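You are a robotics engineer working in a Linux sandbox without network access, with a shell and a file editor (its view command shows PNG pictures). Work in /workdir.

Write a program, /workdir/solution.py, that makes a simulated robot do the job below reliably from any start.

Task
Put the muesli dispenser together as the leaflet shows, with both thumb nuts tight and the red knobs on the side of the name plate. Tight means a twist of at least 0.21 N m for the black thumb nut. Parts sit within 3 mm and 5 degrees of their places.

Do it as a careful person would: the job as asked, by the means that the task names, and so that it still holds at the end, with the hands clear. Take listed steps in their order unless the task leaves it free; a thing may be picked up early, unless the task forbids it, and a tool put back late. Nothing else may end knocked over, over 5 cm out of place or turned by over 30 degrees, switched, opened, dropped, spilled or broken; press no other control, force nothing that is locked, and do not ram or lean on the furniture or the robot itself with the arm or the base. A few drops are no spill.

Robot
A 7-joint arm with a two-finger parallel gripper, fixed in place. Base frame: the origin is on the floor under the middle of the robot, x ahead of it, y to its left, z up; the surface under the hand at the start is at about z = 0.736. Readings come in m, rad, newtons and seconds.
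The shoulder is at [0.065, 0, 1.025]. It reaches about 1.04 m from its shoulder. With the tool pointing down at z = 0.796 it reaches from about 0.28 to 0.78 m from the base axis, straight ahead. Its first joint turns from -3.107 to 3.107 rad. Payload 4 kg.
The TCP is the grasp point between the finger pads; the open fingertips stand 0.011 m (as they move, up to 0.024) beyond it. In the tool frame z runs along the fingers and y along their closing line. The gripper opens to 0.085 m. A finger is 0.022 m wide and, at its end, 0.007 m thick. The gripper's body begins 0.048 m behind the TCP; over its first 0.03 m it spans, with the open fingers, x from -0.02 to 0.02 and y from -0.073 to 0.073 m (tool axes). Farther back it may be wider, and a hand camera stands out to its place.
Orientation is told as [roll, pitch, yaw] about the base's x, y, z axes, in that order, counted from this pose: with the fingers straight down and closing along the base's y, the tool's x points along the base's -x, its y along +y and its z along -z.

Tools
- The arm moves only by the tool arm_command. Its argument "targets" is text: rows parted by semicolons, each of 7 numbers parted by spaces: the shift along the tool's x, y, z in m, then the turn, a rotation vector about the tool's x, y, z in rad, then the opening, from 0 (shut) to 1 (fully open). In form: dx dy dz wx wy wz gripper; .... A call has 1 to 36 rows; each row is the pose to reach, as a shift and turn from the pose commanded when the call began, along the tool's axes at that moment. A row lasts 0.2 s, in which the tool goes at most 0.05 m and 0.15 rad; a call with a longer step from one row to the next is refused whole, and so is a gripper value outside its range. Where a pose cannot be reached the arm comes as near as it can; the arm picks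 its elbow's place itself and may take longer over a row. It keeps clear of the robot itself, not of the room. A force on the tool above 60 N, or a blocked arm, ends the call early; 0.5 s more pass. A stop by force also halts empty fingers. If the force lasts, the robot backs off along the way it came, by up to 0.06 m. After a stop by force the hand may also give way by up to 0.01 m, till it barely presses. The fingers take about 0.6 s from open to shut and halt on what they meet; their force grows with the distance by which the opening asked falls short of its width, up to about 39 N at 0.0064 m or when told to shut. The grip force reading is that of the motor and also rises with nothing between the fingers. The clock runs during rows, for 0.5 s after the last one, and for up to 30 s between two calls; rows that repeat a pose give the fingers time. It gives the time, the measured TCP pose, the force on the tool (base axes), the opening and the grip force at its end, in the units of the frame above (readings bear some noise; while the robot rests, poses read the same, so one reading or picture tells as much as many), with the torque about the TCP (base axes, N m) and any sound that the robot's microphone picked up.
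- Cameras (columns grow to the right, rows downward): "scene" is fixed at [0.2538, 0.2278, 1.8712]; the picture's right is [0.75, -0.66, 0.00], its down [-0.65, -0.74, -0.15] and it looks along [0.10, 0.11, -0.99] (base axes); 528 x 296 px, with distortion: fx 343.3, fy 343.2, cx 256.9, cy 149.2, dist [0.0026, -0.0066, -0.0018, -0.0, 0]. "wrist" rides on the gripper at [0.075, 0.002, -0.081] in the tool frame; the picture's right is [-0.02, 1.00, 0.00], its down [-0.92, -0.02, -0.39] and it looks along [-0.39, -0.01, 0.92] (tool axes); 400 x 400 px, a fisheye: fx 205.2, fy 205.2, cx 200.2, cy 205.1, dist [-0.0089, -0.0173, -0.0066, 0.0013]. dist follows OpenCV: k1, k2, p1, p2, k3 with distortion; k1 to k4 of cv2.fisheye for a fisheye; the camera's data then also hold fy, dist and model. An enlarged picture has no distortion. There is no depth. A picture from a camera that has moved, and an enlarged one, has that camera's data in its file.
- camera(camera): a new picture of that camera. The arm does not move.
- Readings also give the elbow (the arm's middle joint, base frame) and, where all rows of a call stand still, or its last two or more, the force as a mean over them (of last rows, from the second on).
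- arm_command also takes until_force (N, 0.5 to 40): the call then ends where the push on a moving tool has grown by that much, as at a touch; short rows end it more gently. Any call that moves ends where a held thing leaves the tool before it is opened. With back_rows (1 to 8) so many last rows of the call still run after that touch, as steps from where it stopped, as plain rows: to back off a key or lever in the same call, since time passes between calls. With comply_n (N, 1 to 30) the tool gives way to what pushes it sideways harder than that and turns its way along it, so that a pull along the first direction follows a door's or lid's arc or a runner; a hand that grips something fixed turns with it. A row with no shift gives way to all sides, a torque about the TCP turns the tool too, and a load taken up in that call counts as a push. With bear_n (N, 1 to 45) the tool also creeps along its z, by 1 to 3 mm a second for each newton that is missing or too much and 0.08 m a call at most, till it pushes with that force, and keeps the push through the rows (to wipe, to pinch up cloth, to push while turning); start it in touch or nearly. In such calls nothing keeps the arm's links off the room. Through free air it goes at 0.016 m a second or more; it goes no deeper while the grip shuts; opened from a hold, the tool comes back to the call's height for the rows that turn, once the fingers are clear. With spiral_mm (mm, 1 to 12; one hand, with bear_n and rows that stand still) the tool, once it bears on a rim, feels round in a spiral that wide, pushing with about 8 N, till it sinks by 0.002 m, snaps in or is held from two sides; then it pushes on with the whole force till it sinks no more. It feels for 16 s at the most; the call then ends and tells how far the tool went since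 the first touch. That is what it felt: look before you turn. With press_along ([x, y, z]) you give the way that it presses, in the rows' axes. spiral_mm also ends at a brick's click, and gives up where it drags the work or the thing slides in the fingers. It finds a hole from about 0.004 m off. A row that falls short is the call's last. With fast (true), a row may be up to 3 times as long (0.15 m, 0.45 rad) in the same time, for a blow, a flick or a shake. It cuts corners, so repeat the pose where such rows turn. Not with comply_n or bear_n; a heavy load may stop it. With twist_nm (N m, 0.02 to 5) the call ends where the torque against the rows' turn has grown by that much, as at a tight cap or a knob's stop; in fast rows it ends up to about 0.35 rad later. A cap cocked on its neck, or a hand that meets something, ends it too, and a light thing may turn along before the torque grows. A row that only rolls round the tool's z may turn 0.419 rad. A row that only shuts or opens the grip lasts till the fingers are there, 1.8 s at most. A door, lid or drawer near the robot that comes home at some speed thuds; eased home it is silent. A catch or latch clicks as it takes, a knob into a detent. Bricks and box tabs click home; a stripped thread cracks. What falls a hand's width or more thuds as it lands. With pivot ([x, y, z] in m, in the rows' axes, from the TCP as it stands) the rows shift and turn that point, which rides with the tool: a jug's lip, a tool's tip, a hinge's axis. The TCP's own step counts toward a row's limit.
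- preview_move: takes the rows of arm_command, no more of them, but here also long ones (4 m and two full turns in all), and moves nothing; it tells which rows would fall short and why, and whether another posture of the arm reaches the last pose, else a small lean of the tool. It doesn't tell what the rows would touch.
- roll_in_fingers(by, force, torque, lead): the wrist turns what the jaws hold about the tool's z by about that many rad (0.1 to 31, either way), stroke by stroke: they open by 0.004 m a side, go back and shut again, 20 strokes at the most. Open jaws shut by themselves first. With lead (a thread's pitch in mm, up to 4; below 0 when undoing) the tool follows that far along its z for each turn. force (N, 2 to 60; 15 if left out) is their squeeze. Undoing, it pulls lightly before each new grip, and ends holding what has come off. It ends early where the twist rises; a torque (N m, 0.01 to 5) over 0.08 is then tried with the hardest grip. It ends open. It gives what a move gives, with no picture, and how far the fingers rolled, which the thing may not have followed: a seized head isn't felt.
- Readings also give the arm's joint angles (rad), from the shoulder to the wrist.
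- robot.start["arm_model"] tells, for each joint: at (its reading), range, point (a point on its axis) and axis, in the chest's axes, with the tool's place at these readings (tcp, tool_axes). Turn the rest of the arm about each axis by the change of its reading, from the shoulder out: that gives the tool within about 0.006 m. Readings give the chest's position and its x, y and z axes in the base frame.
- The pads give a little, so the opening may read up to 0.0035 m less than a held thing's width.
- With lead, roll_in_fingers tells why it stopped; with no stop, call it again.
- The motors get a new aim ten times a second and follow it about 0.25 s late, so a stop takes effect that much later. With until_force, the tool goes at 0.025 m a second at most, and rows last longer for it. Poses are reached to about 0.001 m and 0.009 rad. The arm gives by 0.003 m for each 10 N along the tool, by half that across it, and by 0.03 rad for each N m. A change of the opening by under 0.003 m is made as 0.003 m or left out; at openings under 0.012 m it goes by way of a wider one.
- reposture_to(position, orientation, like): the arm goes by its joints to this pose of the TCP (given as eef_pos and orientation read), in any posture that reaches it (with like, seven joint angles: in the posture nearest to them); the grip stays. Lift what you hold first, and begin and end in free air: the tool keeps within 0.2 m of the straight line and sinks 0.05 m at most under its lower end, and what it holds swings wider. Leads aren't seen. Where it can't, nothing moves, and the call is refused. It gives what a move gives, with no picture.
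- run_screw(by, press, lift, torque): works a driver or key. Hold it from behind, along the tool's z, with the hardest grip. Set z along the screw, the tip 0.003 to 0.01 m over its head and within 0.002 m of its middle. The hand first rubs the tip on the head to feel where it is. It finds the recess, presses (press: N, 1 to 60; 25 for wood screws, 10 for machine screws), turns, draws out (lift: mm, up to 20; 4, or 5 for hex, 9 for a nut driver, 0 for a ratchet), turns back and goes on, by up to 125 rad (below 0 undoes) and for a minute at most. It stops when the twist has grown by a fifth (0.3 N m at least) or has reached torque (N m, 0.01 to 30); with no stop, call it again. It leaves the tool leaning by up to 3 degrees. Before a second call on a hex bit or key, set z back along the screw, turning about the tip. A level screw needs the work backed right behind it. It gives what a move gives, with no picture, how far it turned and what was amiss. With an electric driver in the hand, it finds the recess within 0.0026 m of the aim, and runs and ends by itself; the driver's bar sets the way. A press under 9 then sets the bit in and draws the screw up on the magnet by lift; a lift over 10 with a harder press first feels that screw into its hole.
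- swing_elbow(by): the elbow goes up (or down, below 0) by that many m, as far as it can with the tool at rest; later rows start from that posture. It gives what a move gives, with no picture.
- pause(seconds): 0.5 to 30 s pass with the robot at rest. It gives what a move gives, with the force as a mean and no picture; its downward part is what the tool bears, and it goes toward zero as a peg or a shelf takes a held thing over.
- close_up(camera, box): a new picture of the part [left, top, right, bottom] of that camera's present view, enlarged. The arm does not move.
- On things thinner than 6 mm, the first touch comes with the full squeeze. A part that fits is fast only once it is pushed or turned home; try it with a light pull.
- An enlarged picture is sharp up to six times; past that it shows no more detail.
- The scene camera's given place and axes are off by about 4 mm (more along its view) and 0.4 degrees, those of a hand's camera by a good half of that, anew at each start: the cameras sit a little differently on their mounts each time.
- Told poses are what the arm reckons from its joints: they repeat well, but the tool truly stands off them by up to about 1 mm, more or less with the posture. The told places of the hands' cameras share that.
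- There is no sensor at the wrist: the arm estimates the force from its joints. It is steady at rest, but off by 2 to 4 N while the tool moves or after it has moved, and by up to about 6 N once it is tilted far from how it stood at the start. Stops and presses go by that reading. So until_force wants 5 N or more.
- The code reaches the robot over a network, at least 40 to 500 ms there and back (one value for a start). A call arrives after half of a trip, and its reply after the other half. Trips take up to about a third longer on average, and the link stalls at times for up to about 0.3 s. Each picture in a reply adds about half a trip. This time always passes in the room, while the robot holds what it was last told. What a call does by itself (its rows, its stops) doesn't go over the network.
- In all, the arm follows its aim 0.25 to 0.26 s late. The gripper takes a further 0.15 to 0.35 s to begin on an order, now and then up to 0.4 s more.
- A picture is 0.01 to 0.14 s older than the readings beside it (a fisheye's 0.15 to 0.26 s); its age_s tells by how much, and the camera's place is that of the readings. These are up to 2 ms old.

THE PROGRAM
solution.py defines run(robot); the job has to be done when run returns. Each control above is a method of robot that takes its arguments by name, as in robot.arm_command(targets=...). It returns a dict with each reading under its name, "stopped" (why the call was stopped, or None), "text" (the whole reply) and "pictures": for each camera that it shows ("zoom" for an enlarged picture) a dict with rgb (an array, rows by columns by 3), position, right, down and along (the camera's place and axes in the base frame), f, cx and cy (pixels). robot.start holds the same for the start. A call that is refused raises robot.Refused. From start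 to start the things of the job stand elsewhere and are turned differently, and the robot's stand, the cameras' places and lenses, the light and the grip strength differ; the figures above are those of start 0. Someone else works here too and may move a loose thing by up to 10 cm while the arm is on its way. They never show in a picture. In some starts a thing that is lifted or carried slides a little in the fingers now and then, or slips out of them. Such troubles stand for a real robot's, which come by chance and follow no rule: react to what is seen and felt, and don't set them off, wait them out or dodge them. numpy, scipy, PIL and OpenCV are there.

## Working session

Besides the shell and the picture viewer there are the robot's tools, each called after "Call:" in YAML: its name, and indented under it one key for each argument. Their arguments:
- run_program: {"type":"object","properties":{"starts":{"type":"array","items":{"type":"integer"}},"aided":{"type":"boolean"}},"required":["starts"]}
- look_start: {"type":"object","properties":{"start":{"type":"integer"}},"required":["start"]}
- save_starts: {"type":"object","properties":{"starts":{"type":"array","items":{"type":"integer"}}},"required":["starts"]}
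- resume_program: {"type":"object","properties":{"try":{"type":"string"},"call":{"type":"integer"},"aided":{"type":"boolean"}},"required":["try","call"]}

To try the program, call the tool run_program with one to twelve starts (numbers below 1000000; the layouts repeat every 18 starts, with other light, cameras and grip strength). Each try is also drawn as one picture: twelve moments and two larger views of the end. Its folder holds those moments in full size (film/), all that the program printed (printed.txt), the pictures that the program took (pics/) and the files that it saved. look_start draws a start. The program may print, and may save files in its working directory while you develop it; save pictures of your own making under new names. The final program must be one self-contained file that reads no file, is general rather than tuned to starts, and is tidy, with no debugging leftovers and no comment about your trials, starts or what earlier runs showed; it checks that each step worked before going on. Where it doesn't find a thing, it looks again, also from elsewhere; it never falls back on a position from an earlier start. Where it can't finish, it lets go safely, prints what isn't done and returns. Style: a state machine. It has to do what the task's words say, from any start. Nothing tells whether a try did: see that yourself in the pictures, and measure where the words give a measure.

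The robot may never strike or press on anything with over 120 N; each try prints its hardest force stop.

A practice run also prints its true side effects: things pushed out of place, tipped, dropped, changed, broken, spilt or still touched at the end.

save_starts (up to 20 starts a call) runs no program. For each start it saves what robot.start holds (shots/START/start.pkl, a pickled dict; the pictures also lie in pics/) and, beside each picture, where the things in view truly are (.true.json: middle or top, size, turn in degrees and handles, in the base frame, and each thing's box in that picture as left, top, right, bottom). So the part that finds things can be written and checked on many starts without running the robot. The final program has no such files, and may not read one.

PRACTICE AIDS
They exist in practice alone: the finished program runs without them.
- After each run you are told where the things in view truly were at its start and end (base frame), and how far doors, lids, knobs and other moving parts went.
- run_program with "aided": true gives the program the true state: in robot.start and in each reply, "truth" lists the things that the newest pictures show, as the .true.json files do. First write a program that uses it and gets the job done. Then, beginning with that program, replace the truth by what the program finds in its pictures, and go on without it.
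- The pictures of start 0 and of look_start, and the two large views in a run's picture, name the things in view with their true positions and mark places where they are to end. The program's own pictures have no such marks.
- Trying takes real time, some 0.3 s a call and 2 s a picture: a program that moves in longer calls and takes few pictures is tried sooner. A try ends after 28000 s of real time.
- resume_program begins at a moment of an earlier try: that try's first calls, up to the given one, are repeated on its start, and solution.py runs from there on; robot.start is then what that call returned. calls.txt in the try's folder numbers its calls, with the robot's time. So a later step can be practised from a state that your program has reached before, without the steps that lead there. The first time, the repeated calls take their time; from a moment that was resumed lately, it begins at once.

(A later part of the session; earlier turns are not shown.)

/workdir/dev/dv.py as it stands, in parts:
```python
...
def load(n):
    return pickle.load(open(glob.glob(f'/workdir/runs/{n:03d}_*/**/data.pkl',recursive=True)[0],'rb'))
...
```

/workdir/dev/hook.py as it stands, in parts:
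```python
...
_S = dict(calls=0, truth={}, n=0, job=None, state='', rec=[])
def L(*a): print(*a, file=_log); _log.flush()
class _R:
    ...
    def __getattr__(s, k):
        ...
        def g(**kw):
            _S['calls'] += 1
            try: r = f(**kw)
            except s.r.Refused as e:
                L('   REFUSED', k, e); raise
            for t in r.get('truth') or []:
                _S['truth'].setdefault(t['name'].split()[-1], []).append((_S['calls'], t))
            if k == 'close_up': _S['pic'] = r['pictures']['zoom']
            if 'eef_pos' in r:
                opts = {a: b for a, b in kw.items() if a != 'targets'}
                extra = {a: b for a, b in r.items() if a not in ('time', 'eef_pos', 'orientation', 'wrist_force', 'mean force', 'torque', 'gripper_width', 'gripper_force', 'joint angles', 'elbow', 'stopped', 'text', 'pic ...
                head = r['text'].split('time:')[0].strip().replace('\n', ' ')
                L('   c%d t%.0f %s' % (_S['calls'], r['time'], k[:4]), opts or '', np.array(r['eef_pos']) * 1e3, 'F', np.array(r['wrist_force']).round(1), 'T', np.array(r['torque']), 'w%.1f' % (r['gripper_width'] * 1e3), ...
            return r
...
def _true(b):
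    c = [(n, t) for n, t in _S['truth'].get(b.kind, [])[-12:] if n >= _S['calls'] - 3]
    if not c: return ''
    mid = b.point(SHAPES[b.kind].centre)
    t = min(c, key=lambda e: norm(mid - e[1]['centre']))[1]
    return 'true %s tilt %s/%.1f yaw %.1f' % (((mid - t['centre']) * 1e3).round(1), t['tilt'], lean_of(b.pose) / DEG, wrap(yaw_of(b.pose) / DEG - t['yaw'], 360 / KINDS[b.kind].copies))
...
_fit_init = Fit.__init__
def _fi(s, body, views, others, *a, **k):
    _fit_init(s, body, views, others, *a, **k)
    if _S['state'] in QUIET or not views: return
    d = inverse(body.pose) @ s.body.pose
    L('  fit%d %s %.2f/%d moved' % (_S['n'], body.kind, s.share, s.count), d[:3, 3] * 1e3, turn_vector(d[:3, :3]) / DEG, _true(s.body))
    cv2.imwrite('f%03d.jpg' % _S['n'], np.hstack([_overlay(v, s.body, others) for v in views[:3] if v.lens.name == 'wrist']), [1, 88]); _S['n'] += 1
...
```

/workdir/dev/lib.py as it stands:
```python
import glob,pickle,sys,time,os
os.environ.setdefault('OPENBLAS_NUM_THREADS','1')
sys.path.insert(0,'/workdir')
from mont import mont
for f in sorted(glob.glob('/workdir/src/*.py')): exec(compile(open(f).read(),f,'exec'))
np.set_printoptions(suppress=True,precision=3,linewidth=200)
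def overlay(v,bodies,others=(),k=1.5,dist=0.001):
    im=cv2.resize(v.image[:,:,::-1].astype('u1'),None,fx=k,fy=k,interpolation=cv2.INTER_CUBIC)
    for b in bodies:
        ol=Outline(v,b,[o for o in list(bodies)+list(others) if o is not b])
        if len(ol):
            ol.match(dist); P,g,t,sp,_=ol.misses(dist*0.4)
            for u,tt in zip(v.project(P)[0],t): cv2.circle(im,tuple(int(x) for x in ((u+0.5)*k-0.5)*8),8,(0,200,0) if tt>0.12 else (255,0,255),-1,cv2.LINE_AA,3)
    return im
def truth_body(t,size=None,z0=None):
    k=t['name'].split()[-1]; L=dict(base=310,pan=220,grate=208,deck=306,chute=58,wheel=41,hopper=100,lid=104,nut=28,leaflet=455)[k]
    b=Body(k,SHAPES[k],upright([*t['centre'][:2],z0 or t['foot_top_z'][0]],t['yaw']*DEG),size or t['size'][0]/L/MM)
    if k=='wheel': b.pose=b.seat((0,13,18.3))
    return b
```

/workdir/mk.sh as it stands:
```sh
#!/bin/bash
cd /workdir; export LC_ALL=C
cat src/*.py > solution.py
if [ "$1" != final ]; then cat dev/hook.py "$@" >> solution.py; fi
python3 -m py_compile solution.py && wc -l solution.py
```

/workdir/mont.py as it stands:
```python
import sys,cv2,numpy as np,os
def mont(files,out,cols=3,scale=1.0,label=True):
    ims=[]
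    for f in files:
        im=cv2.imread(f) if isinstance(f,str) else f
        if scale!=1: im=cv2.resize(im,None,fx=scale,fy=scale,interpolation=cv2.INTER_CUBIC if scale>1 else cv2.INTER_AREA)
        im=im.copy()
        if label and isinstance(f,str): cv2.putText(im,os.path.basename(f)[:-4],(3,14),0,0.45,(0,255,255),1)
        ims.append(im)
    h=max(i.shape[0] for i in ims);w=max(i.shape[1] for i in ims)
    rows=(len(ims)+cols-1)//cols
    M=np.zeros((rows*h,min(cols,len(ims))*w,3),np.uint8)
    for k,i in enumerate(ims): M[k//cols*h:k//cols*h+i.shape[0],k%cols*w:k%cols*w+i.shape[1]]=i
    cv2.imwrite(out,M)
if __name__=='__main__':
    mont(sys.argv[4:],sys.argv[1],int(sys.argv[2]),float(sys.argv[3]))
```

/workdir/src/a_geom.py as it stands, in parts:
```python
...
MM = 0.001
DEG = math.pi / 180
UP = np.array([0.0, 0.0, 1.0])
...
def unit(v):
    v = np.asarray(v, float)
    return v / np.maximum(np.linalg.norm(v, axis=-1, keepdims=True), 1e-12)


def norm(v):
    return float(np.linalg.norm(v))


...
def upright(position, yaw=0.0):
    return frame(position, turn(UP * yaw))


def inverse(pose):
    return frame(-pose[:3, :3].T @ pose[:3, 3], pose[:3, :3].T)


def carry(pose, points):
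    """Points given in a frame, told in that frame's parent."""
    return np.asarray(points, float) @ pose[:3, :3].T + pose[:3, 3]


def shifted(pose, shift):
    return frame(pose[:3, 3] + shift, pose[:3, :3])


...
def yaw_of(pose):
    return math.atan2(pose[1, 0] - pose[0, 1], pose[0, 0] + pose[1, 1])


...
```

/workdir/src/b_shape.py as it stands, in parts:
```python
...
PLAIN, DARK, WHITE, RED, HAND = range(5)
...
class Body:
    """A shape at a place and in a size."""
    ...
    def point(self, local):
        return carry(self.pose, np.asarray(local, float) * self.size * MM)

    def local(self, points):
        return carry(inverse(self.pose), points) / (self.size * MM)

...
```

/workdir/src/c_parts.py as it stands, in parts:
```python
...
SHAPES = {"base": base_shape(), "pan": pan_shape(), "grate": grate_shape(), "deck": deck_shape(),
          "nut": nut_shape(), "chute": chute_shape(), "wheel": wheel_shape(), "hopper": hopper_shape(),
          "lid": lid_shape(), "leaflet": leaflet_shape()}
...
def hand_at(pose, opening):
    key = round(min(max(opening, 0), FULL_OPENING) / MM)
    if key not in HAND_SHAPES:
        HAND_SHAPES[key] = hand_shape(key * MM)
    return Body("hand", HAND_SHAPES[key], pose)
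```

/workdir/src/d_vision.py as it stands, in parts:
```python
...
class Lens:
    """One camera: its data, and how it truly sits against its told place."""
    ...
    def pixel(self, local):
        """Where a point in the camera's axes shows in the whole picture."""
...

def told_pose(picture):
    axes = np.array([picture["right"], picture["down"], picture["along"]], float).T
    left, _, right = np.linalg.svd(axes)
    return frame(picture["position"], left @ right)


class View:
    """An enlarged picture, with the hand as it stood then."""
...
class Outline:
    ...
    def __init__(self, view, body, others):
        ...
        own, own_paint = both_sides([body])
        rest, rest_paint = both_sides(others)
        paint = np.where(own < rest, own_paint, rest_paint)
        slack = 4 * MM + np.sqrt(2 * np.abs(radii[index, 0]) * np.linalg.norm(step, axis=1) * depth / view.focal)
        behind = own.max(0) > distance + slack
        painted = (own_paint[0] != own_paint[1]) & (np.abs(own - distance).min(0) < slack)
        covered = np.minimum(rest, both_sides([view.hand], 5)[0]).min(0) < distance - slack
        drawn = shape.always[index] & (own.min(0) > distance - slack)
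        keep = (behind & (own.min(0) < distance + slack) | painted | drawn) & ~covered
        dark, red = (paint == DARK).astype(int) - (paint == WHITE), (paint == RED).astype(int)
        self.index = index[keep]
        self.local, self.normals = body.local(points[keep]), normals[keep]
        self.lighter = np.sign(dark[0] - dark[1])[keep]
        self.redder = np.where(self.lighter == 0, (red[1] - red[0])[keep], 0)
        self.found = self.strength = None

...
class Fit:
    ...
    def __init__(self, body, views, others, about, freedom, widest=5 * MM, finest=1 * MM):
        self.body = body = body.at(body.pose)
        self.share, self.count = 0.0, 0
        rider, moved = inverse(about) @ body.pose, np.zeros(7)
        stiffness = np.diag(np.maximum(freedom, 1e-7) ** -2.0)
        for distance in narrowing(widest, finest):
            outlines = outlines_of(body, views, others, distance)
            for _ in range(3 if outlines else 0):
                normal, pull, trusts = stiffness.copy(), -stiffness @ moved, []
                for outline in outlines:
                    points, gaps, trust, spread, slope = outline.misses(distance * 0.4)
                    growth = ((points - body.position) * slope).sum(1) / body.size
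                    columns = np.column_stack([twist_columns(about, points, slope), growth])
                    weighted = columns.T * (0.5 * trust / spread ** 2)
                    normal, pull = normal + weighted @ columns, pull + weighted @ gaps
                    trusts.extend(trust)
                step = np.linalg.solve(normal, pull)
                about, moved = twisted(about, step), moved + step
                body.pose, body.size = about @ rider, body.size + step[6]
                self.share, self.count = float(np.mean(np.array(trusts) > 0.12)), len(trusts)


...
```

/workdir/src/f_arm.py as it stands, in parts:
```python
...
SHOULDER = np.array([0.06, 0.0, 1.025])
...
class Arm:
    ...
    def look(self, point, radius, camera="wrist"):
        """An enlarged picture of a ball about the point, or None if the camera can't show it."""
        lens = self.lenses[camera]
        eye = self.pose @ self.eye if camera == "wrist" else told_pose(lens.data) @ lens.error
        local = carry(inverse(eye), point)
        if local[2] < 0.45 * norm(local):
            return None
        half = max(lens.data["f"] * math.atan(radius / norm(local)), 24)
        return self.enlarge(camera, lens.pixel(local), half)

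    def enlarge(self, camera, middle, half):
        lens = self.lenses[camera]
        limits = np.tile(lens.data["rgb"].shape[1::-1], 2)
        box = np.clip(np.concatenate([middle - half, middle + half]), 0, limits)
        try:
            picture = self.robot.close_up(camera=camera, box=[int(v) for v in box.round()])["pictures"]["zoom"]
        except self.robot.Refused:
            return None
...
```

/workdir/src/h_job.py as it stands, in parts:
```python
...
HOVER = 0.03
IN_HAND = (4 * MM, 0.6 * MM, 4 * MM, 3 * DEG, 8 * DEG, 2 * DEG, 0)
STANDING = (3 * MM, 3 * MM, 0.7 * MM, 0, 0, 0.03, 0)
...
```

```bash
cd /workdir/runs && ls 008_start0 | head -30 | tr '\n' ' '; for s in 0 2; do sed -n '/== find_parts/,$p' 008_start$s/log.txt | cut -c1-190; done; head -3 008_start0/calls.txt | cut -c1-150;  tail -2 008_start0/calls.txt | cut -c1-150
```

```text
calls.txt f000.jpg f001.jpg f002.jpg f003.jpg f004.jpg f005.jpg f006.jpg f007.jpg f008.jpg f009.jpg f010.jpg f011.jpg film film.png log.txt pics printed.txt rec.pkl solution.py == find_parts [pan] call 40 cpu 32
== choose [pan] call 40 cpu 54
== approach [pan] call 40 cpu 54
  grip cost 0.00 w 2.4 [ 1.58  0.43  0.77  0.   -0.    0.71]
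   c41 t109 arm_  [135.3 433.6 951.4] F [2.1 1.9 0.8] T [-0.25  0.36  0.11] w85.3 q3 0.07 q7 -0.04  {"joints allow a turn about the tool's z of": [1.396, -4.189]} 
   c42 t113 arm_  [ 56.  431.2 829.8] F [0.2 2.8 0.8] T [-0.26  0.05  0.12] w85.3 q3 -0.12 q7 0.64  {"joints allow a turn about the tool's z of": [1.222, -3.316]} 
   c43 t115 arm_  [ 56.  431.3 830. ] F [-0.1  3.1  0.8] T [-0.31  0.    0.12] w20.5 q3 -0.12 q7 0.64  {"joints allow a turn about the tool's z of": [1.222, -3.316]} 
  fit0 pan 0.85/357 moved [ 0.23 -0.13  0.12] [-0.   -0.    0.34] true [-1.5  2.4  0.2] tilt 0/0.0 yaw 0.7
== grasp [pan] call 46 cpu 54
   c47 t117 arm_  [ 55.  431.5 799.4] F [-1.7  2.8  0.2] T [-0.32 -0.17 -0.08] w20.5 q3 -0.10 q7 0.61  {"joints allow a turn about the tool's z of": [2.618, -3.316]} 
   c48 t120 arm_ {'until_force': 10} [ 55.9 432.  770.5] F [ 0.1  2.6 -0.1] T [-0.24  0.03  0.08] w20.5 q3 -0.10 q7 0.61  {"joints allow a turn about the tool's z of": [2.618, -3.316]} 
   c49 t121 arm_  [ 55.9 432.  770.6] F [-0.2  2.1  0.4] T [-0.23 -0.04  0.03] w2.7 q3 -0.10 q7 0.60  {"joints allow a turn about the tool's z of": [2.618, -3.316]} 
== lift [pan] call 49 cpu 54
   c50 t123 arm_  [ 56.5 432.3 830.8] F [-0.2  1.6 -2.2] T [-0.22 -0.13  0.17] w2.7 q3 -0.13 q7 0.62  {"joints allow a turn about the tool's z of": [1.222, -3.316]} 
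  fit1 pan 0.88/283 moved [-2.34 -0.52 -2.04] [ 2.27 -1.9   0.55] true [ 0.4  0.2 -1.1] tilt 1/3.0 yaw 0.3
== bring [pan] call 53 cpu 54
   c54 t132 arm_  [466.5 461.2 821.1] F [ 1.   2.8 -0.3] T [-0.23  0.09  0.06] w2.7 q3 0.53 q7 -1.14  {"joints allow a turn about the tool's z of": [2.094, -4.887]} 
== align [pan] call 54 cpu 55
  fit2 pan 0.89/262 moved [-0.82  0.64  0.61] [-0.28  2.16 -0.37] true [-0.7 -0.2 -0.1] tilt 2/2.1 yaw -0.2
  fit3 base 0.94/320 moved [0.   0.44 0.5 ] [ 0.   -0.   -0.04] true [-0.3  0.3  1.2] tilt 0/0.0 yaw -0.1
  OFF [-1.46  0.8  37.74] [-0.12  2.1  -0.09]
   c58 t135 arm_  [465.5 460.  794.5] F [-0.9  0.9 -2.7] T [ 0.05 -0.12  0.  ] w2.7 q3 0.53 q7 -1.15  {"joints allow a turn about the tool's z of": [2.094, -4.887]} 
  fit4 pan 0.75/262 moved [-0.07 -0.16 -0.2 ] [-0.35 -0.23 -0.14] true [-0.7  0.6 -0.2] tilt 1/0.5 yaw -0.4
  fit5 base 0.87/284 moved [-0.01 -0.16  0.38] [0.   0.   0.02] true [-0.4  0.2  1.6] tilt 0/0.0 yaw -0.1
  OFF [-0.49 -0.17 11.26] [-0.49 -0.23 -0.26]
   c62 t138 arm_  [466.8 459.8 794. ] F [-1.1  1.7  0.4] T [-0.23 -0.31  0.  ] w3.2 q3 0.52 q7 -1.14  {"joints allow a turn about the tool's z of": [2.094, -4.887]} 
  fit6 pan 0.76/263 moved [-0.06  0.12 -0.09] [ 0.14 -0.04  0.04] true [-0.9  0.7  0.4] tilt 0/0.3 yaw -0.3
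  fit7 base 0.98/273 moved [ 0.03 -0.05 -0.18] [0.   0.   0.02] true [-0.4  0.1  1.4] tilt 0/0.0 yaw -0.1
  OFF [ 0.11  0.53 10.06] [ 0.28  0.16 -0.22]
== insert [pan] call 65 cpu 56
   c66 t140 arm_ {'until_force': 8} [465.6 459.8 787. ] F [-1.2  1.3 -1.7] T [-0.05 -0.22 -0.07] w3.2 q3 0.52 q7 -1.14  {"joints allow a turn about the tool's z of": [2.094, -4.887]} 
   c67 t142 arm_ {'until_force': 8} [466.3 460.7 784.6] F [-2.2  2.9  2.3] T [-0.08 -0.17  0.08] w3.2 q3 0.52 q7 -1.14  {"joints allow a turn about the tool's z of": [2.094, -4.887]} 
  fit8 pan 0.95/203 moved [ 1.75 -2.51 -4.5 ] [-2.69  0.8  -0.96] true [-0.6 -2.8 -4.4] tilt 0/2.7 yaw -1.1
  fit9 base 0.85/409 moved [ 0.08 -0.17  0.05] [0.   0.   0.03] true [-0.4 -0.1  1.5] tilt 0/0.0 yaw -0.1
  OFF [ 1.42 -1.64 -3.8 ] [-2.57  0.93 -1.05]
== release [pan] call 70 cpu 56
   c71 t144 arm_  [466.3 460.1 783.2] F [-1.2  0.3  0.9] T [ 0.08 -0.14  0.05] w20.0 q3 0.52 q7 -1.13  {"joints allow a turn about the tool's z of": [2.094, -4.887]} 
   c72 t146 arm_  [467.6 461.6 828.5] F [-1.9  2.3 -1.3] T [-0.27 -0.32  0.09] w20.0 q3 0.53 q7 -1.16  {"joints allow a turn about the tool's z of": [2.094, -4.887]} 
== check [pan] call 72 cpu 56
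  fit10 base 0.95/597 moved [-0.34 -0.01 -0.08] [0.   0.   0.01] true [-0.7  0.1  1.4] tilt 0/0.0 yaw -0.1
  fit11 pan 0.81/259 moved [-0.3  -0.52 -2.39] [-1.45  1.04 -0.14] true [-1.  -3.  -6.8] tilt 0/4.5 yaw -1.3
!! TROUBLE the part is not in its place
  CHECK pan [ 1.41 -2.26 -6.09] [-4.    1.98 -1.21]
== find_parts [pan] call 40 cpu 31
== choose [pan] call 40 cpu 53
== approach [pan] call 40 cpu 54
  grip cost 0.00 w 2.3 [ 0.77  0.47  0.78 -0.    0.    0.53]
   c41 t111 arm_  [434.  263.4 952.9] F [ 1.5 -1.3 -0.8] T [0.4  0.34 0.24] w85.0 q3 0.36 q7 0.05  {"joints allow a turn about the tool's z of": [4.014, -4.189]} 
   c42 t114 arm_  [398.1 328.1 835.3] F [-0.7 -1.8  1.1] T [0.38 0.   0.3 ] w85.0 q3 0.13 q7 0.63  {"joints allow a turn about the tool's z of": [4.538, -3.491]} 
   c43 t116 arm_  [398.1 328.2 835.5] F [-0.7 -1.7  1.1] T [0.37 0.   0.29] w20.7 q3 0.13 q7 0.63  {"joints allow a turn about the tool's z of": [4.538, -3.491]} 
  fit0 pan 0.76/352 moved [ 0.19 -0.05  0.25] [-0.    0.    0.56] true [-2.3 -6.4 -0.5] tilt 0/0.0 yaw 0.2
== grasp [pan] call 46 cpu 54
   c47 t119 arm_  [398.  327.9 804.6] F [-0.8 -2.   1. ] T [ 0.28 -0.01  0.16] w20.7 q3 0.11 q7 0.64  {"joints allow a turn about the tool's z of": [4.538, -3.491]} 
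   c48 t121 arm_ {'until_force': 10} [398.  326.8 775.6] F [ 0.9 -0.6  0.3] T [0.06 0.3  0.13] w20.7 q3 0.11 q7 0.64  {"joints allow a turn about the tool's z of": [4.538, -3.491]} 
   c49 t123 arm_  [398.1 327.  775.8] F [-0.4 -1.3  5.2] T [-0.11  0.29  0.07] w2.7 q3 0.11 q7 0.64  {"joints allow a turn about the tool's z of": [4.538, -3.491]} 
== lift [pan] call 49 cpu 54
   c50 t125 arm_  [398.1 327.5 835.9] F [ 0.6 -0.6 -0.5] T [0.14 0.31 0.1 ] w2.7 q3 0.13 q7 0.63  {"joints allow a turn about the tool's z of": [4.538, -3.491]} 
  fit1 pan 0.89/264 moved [ 0.29 -0.45 -4.86] [-1.22 -0.95 -0.01] true [-1.8 -6.9 -5.5] tilt 0/1.5 yaw 0.3
== bring [pan] call 53 cpu 54
   c54 t131 arm_  [521.9  48.7 830.5] F [ 1.  -1.3  1. ] T [0.22 0.3  0.03] w2.7 q3 0.18 q7 1.36  {"joints allow a turn about the tool's z of": [5.236, -2.793]} 
== align [pan] call 54 cpu 54
  fit2 pan 0.88/232 moved [-0.13  0.01 -0.34] [-0.08 -0.09 -0.05] true [-1.7 -6.9 -5.3] tilt 2/0.2 yaw 0.4
  fit3 base 0.72/448 moved [-0.31 -0.61  0.33] [-0.    0.   -0.15] true [-0.4  0.8  0.5] tilt 0/0.0 yaw 0.0
  OFF [ 0.66 -1.4  35.99] [-0.01 -0.15  0.32]
   c58 t134 arm_  [519.8  48.7 805.4] F [-0.9 -1.6  0. ] T [ 0.25 -0.01  0.14] w2.7 q3 0.19 q7 1.38  {"joints allow a turn about the tool's z of": [5.236, -2.793]} 
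  fit4 pan 0.80/233 moved [-0.11  0.25  0.52] [ 0.48  0.2  -0.23] true [-1.7 -7.4 -3.9] tilt 2/0.5 yaw 0.1
  fit5 base 0.78/309 moved [0.48 0.14 0.25] [-0.    0.    0.16] true [-0.4  0.3  0.8] tilt 0/0.0 yaw 0.2
  OFF [ 0.22  0.69 11.16] [ 0.48  0.06 -0.07]
== insert [pan] call 61 cpu 55
   c62 t136 arm_ {'until_force': 8} [520.4  48.  797.3] F [-0.8 -0.3  0.4] T [ 0.21 -0.04  0.17] w2.7 q3 0.19 q7 1.38  {"joints allow a turn about the tool's z of": [5.236, -2.793]} 
   c63 t138 arm_ {'until_force': 8} [521.2  47.8 794.8] F [ 0.4 -1.3  4.7] T [ 0.43 -0.03  0.15] w2.7 q3 0.18 q7 1.40  {"joints allow a turn about the tool's z of": [5.236, -2.793]} 
  fit6 pan 0.70/233 moved [ 0.08 -0.68  3.18] [-1.46 -1.52  0.45] true [-1.9 -7.  -4. ] tilt 1/2.5 yaw 0.6
  fit7 base 0.72/330 moved [-0.18 -0.06  0.06] [-0.    0.    0.03] true [-0.4  0.5  0.8] tilt 0/0.0 yaw 0.2
  OFF [ 0.18 -1.6   4.05] [-1.49 -1.98  0.36]
!! TROUBLE the part does not go home
1 1.1 s pause
2 1.2 s camera
3 1.4 s camera
74 146.8 s close_up
75 146.9 s close_up
```

```bash
cd /workdir/runs && python3 ../mont.py ../tmp/m.png 1 1 008_start0/f000.jpg 008_start0/f008.jpg 008_start2/f000.jpg 008_start2/f002.jpg
```

```text
(no output)
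```

View /workdir/tmp/m.png

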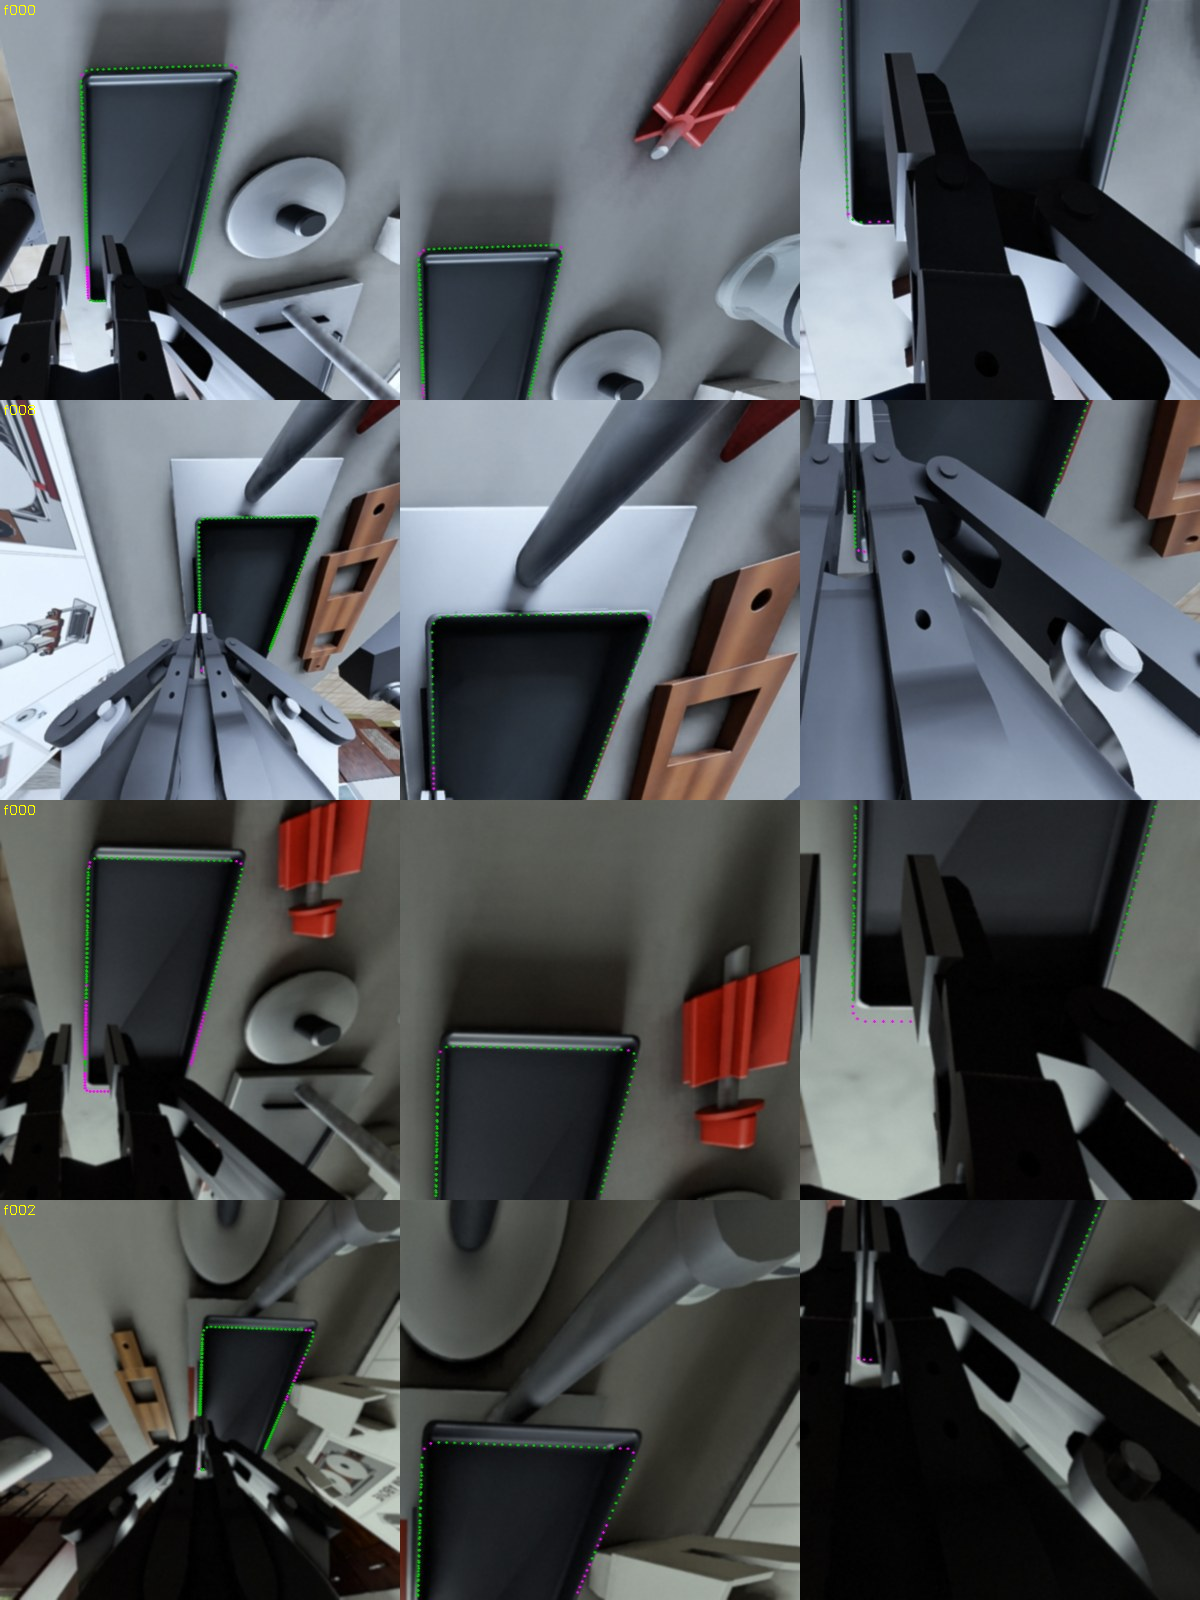

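```bash
cd /workdir/dev && cat >> lib.py <<'EOF'
class Rec:
    def __init__(s,name):
        d=pickle.load(open(f'/workdir/runs/{name}/rec.pkl','rb')); s.rec=d['rec']; s.pics=d['pics']; s.d=d
        s.lens=Lens('wrist',{}); s.lens.error=s.rec[-1]['error']
    def view(s,c):
        p=s.pics[c]; v=View(dict(p,rgb=cv2.imdecode(p['png'],1)),s.lens if p['cam']=='wrist' else Lens('scene',{}),hand_at(p['tool'],p['width'])); v.call=c; return v
    def views(s,state,k=0):
        i=[j for j,r in enumerate(s.rec) if r['state']==state][k]; hi=s.rec[i+1]['call'] if i+1<len(s.rec) else 1e9
        return [s.view(c) for c in s.pics if s.rec[i]['call']<c<=hi]
    def at(s,state,k=0): return [r for r in s.rec if r['state']==state][k]
def B(t): return t and Body(t[0],SHAPES[t[0]],t[1],t[2])
EOF
python3 - <<'EOF'
from lib import *
R=Rec('008_start2'); r=R.at('choose'); bs=[B(r['stand']),B(r['leaflet'])]+[B(t) for t in r['loose']]
print(bs[1].position,bs[1].size,yaw_of(bs[1].pose)/DEG)
vs=R.views('survey')
mont([overlay(v,bs,k=0.8,dist=0.002) for v in vs[2:10]],'/workdir/tmp/m.png',4)
EOF
```

```text
[ 0.882 -0.042  0.742] 0.9547736474128045 -97.26800095691391
```

View /workdir/tmp/m.png

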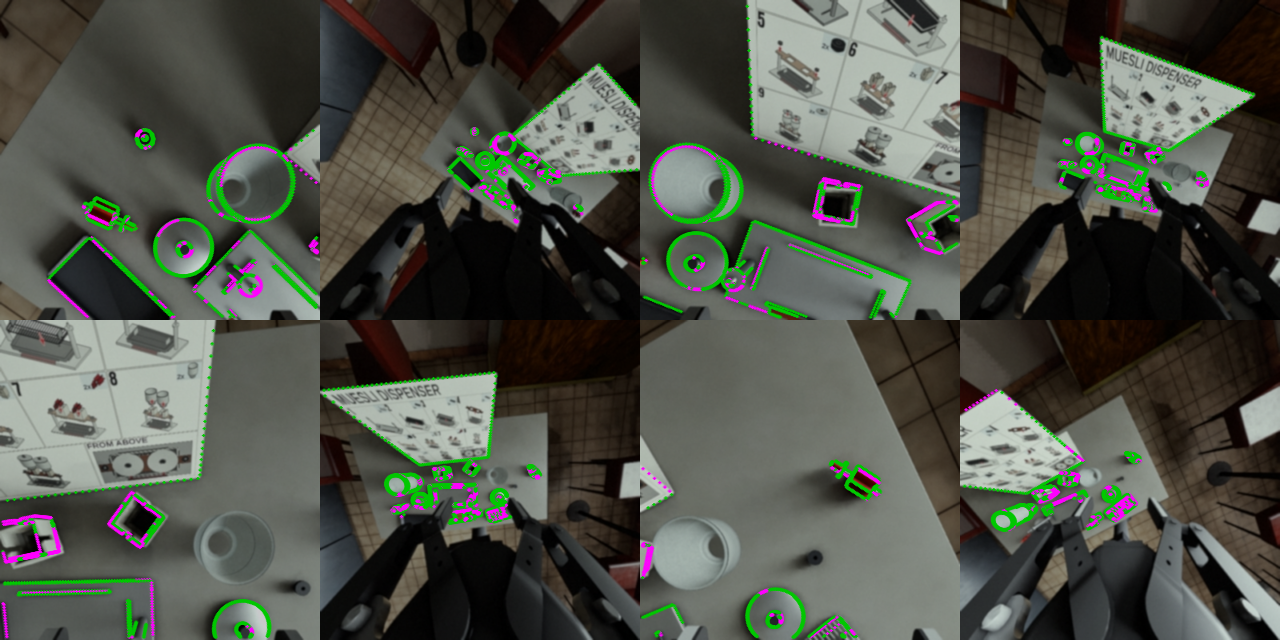

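```bash
cd /workdir/runs/008_start2 && ls pics | head -8; cat pics/$(ls pics | grep zoom.json | head -2 | tail -1) | tr -d ' \n' | cut -c1-700; echo; cat pics/$(ls pics | grep wrist.json | head -1) | tr -d ' \n' | cut -c1-700; echo; cd /workdir/dev; python3 - <<'EOF'
from lib import *
import json
R=Rec('008_start2'); data=json.load(open(sorted(glob.glob('/workdir/runs/008_start2/pics/*wrist.json'))[0])); 
data.setdefault('f',data.get('fx'))
lens=Lens('wrist',data); vs=R.views('survey')
K=np.array([[data['f'],0,data['cx']],[0,data['f'],data['cy']],[0,0,1]])
for v,o in zip(vs[:2],(0.04,0.26)):
    e=v.told; spot=e[:3,3]*(1,1,0)+UP*0.74; p=spot+unit((spot-SHOULDER)*(1,1,0))*o; l=carry(inverse(e),p); half=data['f']*math.atan(0.23/norm(l)); m=lens.pixel(l)
    box=np.clip(np.r_[m-half,m+half],0,400).round(); 
    pts=np.array([[box[0],box[1]],[box[2],box[1]],[box[2],box[3]],[box[0],box[3]],[(box[0]+box[2])/2,(box[1]+box[3])/2],[(box[0]+box[2])/2,box[3]]])
    print(box,cv2.fisheye.undistortPoints(pts[None],K,np.array(data['dist']))[0].tolist(),'\n',(np.array([[0,0],[400,400]])-v.middle)/v.focal)
EOF
```

```text
000_scene.json
000_scene.png
000_wrist.json
000_wrist.png
002_wrist.json
002_wrist.png
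003_scene.json
003_scene.png
{"position":[0.4678,0.5094,1.2306],"right":[0.7914,-0.6108,0.0258],"down":[-0.6087,-0.7833,0.1267],"along":[-0.0573,-0.116,-0.9916],"f":93.2,"cx":199.8,"cy":199.8,"age_s":0.246}

{"position":[0.3726,0.3027,1.1224],"right":[-0.0227,0.9996,0.0155],"down":[0.925,0.0151,0.3796],"along":[0.3792,0.0231,-0.925],"f":195.6,"cx":199.0,"cy":211.0,"fy":195.6,"dist":[-0.0189,-0.0265,-0.0044,0.0011],"model":"fisheye","age_s":0.238}

[109.  85. 280. 256.] [[-0.6129518044330752, -0.8581325262063053], [0.5385740663622782, -0.8377818810079884], [0.4511510145125202, 0.2506394525069557], [-0.509850683165428, 0.254925341582714], [-0.023365828143697524, -0.21029245329327773], [-0.023451524413880133, 0.23451524413880134]] 
 [[-0.613 -0.877]
 [ 0.539  0.275]]
[119.  15. 273. 169.] [[-0.9306112687644269, -2.279997608472846], [0.8267983186479941, -2.1898982493919843], [0.40627371465416756, -0.23058778399290591], [-0.44355639663879354, -0.2328671082353666], [-0.017819708859755336, -0.7068484514369616], [-0.015593860969821176, -0.21831405357749648]] 
 [[-2.144 -2.144]
 [ 2.148  2.148]]
```

```bash
cd /workdir && python3 - <<'EOF'
def sub(p,a,b):
    s=open(p).read(); assert a in s,(p,a); open(p,'w').write(s.replace(a,b,1))
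sub('src/f_arm.py','''        half = max(lens.data["f"] * math.atan(radius / norm(local)), 24)
        return self.enlarge(camera, lens.pixel(local), half)

    def enlarge(self, camera, middle, half):
        lens = self.lenses[camera]
        limits = np.tile(lens.data["rgb"].shape[1::-1], 2)
        box = np.clip(np.concatenate([middle - half, middle + half]), 0, limits)
        try:
            picture = self.robot.close_up(camera=camera, box=[int(v) for v in box.round()])["pictures"]["zoom"]
''','''        try:
            picture = self.robot.close_up(camera=camera, box=lens.box(local, radius))["pictures"]["zoom"]
''')
sub('src/d_vision.py','''

def told_pose(picture):''','''
    def box(self, local, radius):
        """The part of the whole picture that, enlarged and straightened, shows a ball about the point."""
        angles, halves = np.arctan2(local[:2], local[2]), np.arctan2(radius, np.hypot(local[:2], local[2]))
        low, high = np.tan(np.clip([angles - halves, angles + halves], (-1.05, -0.95), (1.05, 0.8)))
        pixels = np.array([[self.pixel(np.array([x, y, 1])) for x in (low[0], high[0])] for y in (low[1], high[1])])
        first = np.array([pixels[:, 0, 0].max(), pixels[0, :, 1].max()])
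        last = np.array([pixels[:, 1, 0].min(), pixels[1, :, 1].min()])
        middle, half = (first + last) / 2, np.maximum((last - first) / 2, 10)
        box = np.clip(np.concatenate([middle - half, middle + half]), 0, np.tile(self.data["rgb"].shape[1::-1], 2))
        return [int(value) for value in box.round()]


def told_pose(picture):''')
sub('src/d_vision.py','''                    weighted = columns.T * (0.5 * trust / spread ** 2)
                    normal, pull = normal''','''                    weighted = columns.T * (weight * trust / spread ** 2)
                    normal, pull = normal''')
sub('src/d_vision.py','''            for _ in range(3 if outlines else 0):
''','''            # Points on one edge err together, so many of them tell little more than a few.
            weight = 60 / (60 + sum(map(len, outlines))) * distance / finest
            for _ in range(3 if outlines else 0):
''')
sub('src/d_vision.py','''| painted | drawn) & ~covered
''','''| painted | drawn) & ~covered
        keep &= drawn | (paint != DARK).any(0)
''')
sub('src/h_job.py','IN_HAND = (4 * MM, 0.6 * MM, 4 * MM, 3 * DEG, 8 * DEG, 2 * DEG, 0)','IN_HAND = (2 * MM, 0.6 * MM, 0.7 * MM, 1.5 * DEG, 4 * DEG, 1 * DEG, 0)')
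sub('dev/hook.py','''    d = inverse(body.pose) @ s.body.pose
''','''    c = [t for n, t in _S['truth'].get(body.kind, [])[-12:] if n >= _S['calls'] - 3]
    if c and FIX and body.kind != 'base':
        mid = s.body.point(SHAPES[body.kind].centre); t = min(c, key=lambda t: norm(mid - t['centre']))
        if 0.0025 < norm(mid - t['centre']) < 0.03:
            L('  FIXED', body.kind, '%.2f' % s.share, _true(s.body))
            p = s.body.pose if t['tilt'] else upright(s.body.position, yaw_of(s.body.pose))
            b = s.body.at(p); b = b.at(shifted(p, t['centre'] - b.point(SHAPES[body.kind].centre) + UP * 0.0005))
            _fit_init(s, b, views, others, b.pose, (.0003, .0003, .0003, .005, .005, .005, 0), 0.0011, 0.001); s.share = max(s.share, 0.6)
    d = inverse(body.pose) @ s.body.pose
''')
sub('dev/hook.py',"QUIET =","FIX = True\nQUIET =")
sub('dev/hook.py',"'pictures', 'truth',","'pictures', 'truth', \"joints allow a turn about the tool's z of\",")
EOF
cat > dev/sub.py <<'EOF'
def sub(p,a,b):
    p='/workdir/'+p; s=open(p).read(); assert s.count(a)==1,(p,s.count(a),a); open(p,'w').write(s.replace(a,b,1))
def between(p,a,b,new):
    p='/workdir/'+p; s=open(p).read(); i=s.index(a); j=s.index(b,i+1) if b else len(s); open(p,'w').write(s[:i]+new+s[j:])
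EOF
./mk.sh
```

```text
1635 solution.py
```

Call:
run_program:
  starts: [0,5,2]
  aided: true

```text
start 0: the program ran to its end; ended at 131 s after 74 calls; force stops 0; side effects: md pan is still touched; picture: runs/009_start0/film.png
truly, at the start (base frame, m): muesli dispenser base middle [0.434, 0.416, 0.81], turned -33.0 degrees; crumb pan middle [0.097, 0.465, 0.745], turned -49.0 degrees; wire grate middle [0.521, 0.098, 0.752], turned -58.0 degrees; dispenser deck middle [0.334, 0.282, 0.741], turned 160.0 degrees; portion chute middle [0.324, 0.624, 0.781], turned -127.0 degrees; paddle wheel middle [0.055, 0.697, 0.754], turned -166.0 degrees; muesli hopper middle [0.216, 0.684, 0.804], turned -48.0 degrees; muesli hopper lid middle [0.201, 0.55, 0.754], turned -2.0 degrees; portion chute middle [0.683, 0.059, 0.781], turned -175.0 degrees; paddle wheel middle [0.56, 0.211, 0.754], turned -144.0 degrees; muesli hopper middle [0.8, 0.356, 0.804], turned 71.0 degrees; muesli hopper lid middle [0.727, 0.189, 0.754], turned 24.0 degrees; black thumb nut middle [0.154, 0.764, 0.744], turned 10.0 degrees; black thumb nut middle [0.446, 0.047, 0.744], turned -69.0 degrees
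truly, at the end (base frame, m): muesli dispenser base middle [0.434, 0.416, 0.81], turned -33.0 degrees; crumb pan middle [0.434, 0.418, 0.771], turned 148.0 degrees; wire grate middle [0.521, 0.098, 0.752], turned -58.0 degrees; dispenser deck middle [0.334, 0.282, 0.741], turned 160.0 degrees; portion chute middle [0.324, 0.624, 0.781], turned -127.0 degrees; paddle wheel middle [0.055, 0.697, 0.754], turned -166.0 degrees; muesli hopper middle [0.216, 0.684, 0.804], turned -48.0 degrees; muesli hopper lid middle [0.201, 0.55, 0.754], turned -2.0 degrees; portion chute middle [0.683, 0.059, 0.781], turned -175.0 degrees; paddle wheel middle [0.56, 0.211, 0.754], turned -144.0 degrees; muesli hopper middle [0.8, 0.356, 0.804], turned 71.0 degrees; muesli hopper lid middle [0.727, 0.189, 0.754], turned 24.0 degrees; black thumb nut middle [0.154, 0.764, 0.744], turned 10.0 degrees; black thumb nut middle [0.446, 0.047, 0.744], turned -69.0 degrees; muesli dispenser leaflet middle [0.627, 0.625, 0.871], turned -43.0 degrees
trouble pan the part does not line up

start 5: the program ran to its end; ended at 134 s after 72 calls; force stops 0; side effects: none; picture: runs/009_start5/film.png
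truly, at the start (base frame, m): muesli dispenser base middle [0.512, 0.026, 0.809], turned -86.0 degrees; crumb pan middle [0.276, 0.331, 0.747], turned 105.0 degrees; wire grate middle [0.412, -0.406, 0.754], turned 95.0 degrees; dispenser deck middle [0.359, -0.002, 0.743], turned -79.0 degrees; portion chute middle [0.544, 0.361, 0.781], turned 154.0 degrees; paddle wheel middle [0.4, 0.402, 0.756], turned 168.0 degrees; muesli hopper middle [0.678, 0.421, 0.803], turned -132.0 degrees; muesli hopper lid middle [0.43, 0.265, 0.756], turned -78.0 degrees; portion chute middle [0.658, -0.053, 0.781], turned -176.0 degrees; paddle wheel middle [0.518, -0.382, 0.756], turned 0.0 degrees; muesli hopper middle [0.655, -0.364, 0.803], turned 16.0 degrees; muesli hopper lid middle [0.586, -0.227, 0.756], turned -71.0 degrees; black thumb nut middle [0.6, 0.182, 0.746], turned 9.0 degrees; black thumb nut middle [0.723, -0.223, 0.746], turned -176.0 degrees
truly, at the end (base frame, m): muesli dispenser base middle [0.512, 0.026, 0.809], turned -86.0 degrees; crumb pan middle [0.513, 0.026, 0.76], turned -86.0 degrees; wire grate middle [0.412, -0.406, 0.754], turned 95.0 degrees; dispenser deck middle [0.359, -0.002, 0.743], turned -79.0 degrees; portion chute middle [0.544, 0.361, 0.781], turned 154.0 degrees; paddle wheel middle [0.4, 0.402, 0.756], turned 168.0 degrees; muesli hopper middle [0.678, 0.421, 0.803], turned -132.0 degrees; muesli hopper lid middle [0.43, 0.265, 0.756], turned -78.0 degrees; portion chute middle [0.658, -0.053, 0.781], turned -176.0 degrees; paddle wheel middle [0.518, -0.382, 0.756], turned 0.0 degrees; muesli hopper middle [0.655, -0.364, 0.803], turned 16.0 degrees; muesli hopper lid middle [0.586, -0.227, 0.756], turned -71.0 degrees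; black thumb nut middle [0.723, -0.223, 0.746], turned -176.0 degrees; muesli dispenser leaflet middle [0.814, 0.078, 0.882], turned -79.0 degrees
trouble grate no grip

start 2: the program ran to its end; ended at 132 s after 74 calls; force stops 0; side effects: md pan is still touched; picture: runs/009_start2/film.png
truly, at the start (base frame, m): muesli dispenser base middle [0.57, 0.037, 0.813], turned -103.0 degrees; crumb pan middle [0.45, 0.321, 0.751], turned -105.0 degrees; wire grate middle [0.371, -0.254, 0.758], turned -86.0 degrees; dispenser deck middle [0.418, 0.037, 0.747], turned -95.0 degrees; portion chute middle [0.716, 0.033, 0.785], turned 5.0 degrees; paddle wheel middle [0.574, 0.387, 0.76], turned 5.0 degrees; muesli hopper middle [0.716, 0.23, 0.808], turned 161.0 degrees; muesli hopper lid middle [0.589, 0.253, 0.76], turned -108.0 degrees; portion chute middle [0.709, -0.137, 0.785], turned -140.0 degrees; paddle wheel middle [0.597, -0.507, 0.76], turned 113.0 degrees; muesli hopper middle [0.641, -0.252, 0.808], turned -115.0 degrees; muesli hopper lid middle [0.484, -0.258, 0.76], turned 11.0 degrees; black thumb nut middle [0.713, 0.399, 0.75], turned 121.0 degrees; black thumb nut middle [0.529, -0.377, 0.75], turned 56.0 degrees
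truly, at the end (base frame, m): muesli dispenser base middle [0.57, 0.037, 0.813], turned -103.0 degrees; crumb pan middle [0.57, 0.038, 0.773], turned -104.0 degrees; wire grate middle [0.371, -0.254, 0.758], turned -86.0 degrees; dispenser deck middle [0.418, 0.037, 0.747], turned -95.0 degrees; portion chute middle [0.716, 0.033, 0.785], turned 5.0 degrees; paddle wheel middle [0.574, 0.387, 0.76], turned 5.0 degrees; muesli hopper middle [0.716, 0.23, 0.808], turned 161.0 degrees; muesli hopper lid middle [0.589, 0.253, 0.76], turned -108.0 degrees; portion chute middle [0.709, -0.137, 0.785], turned -140.0 degrees; paddle wheel middle [0.597, -0.507, 0.76], turned 113.0 degrees; muesli hopper middle [0.641, -0.252, 0.808], turned -115.0 degrees; muesli hopper lid middle [0.484, -0.258, 0.76], turned 11.0 degrees; black thumb nut middle [0.529, -0.377, 0.75], turned 56.0 degrees; muesli dispenser leaflet middle [0.884, -0.043, 0.879], turned -98.0 degrees
trouble pan the part does not line up
```

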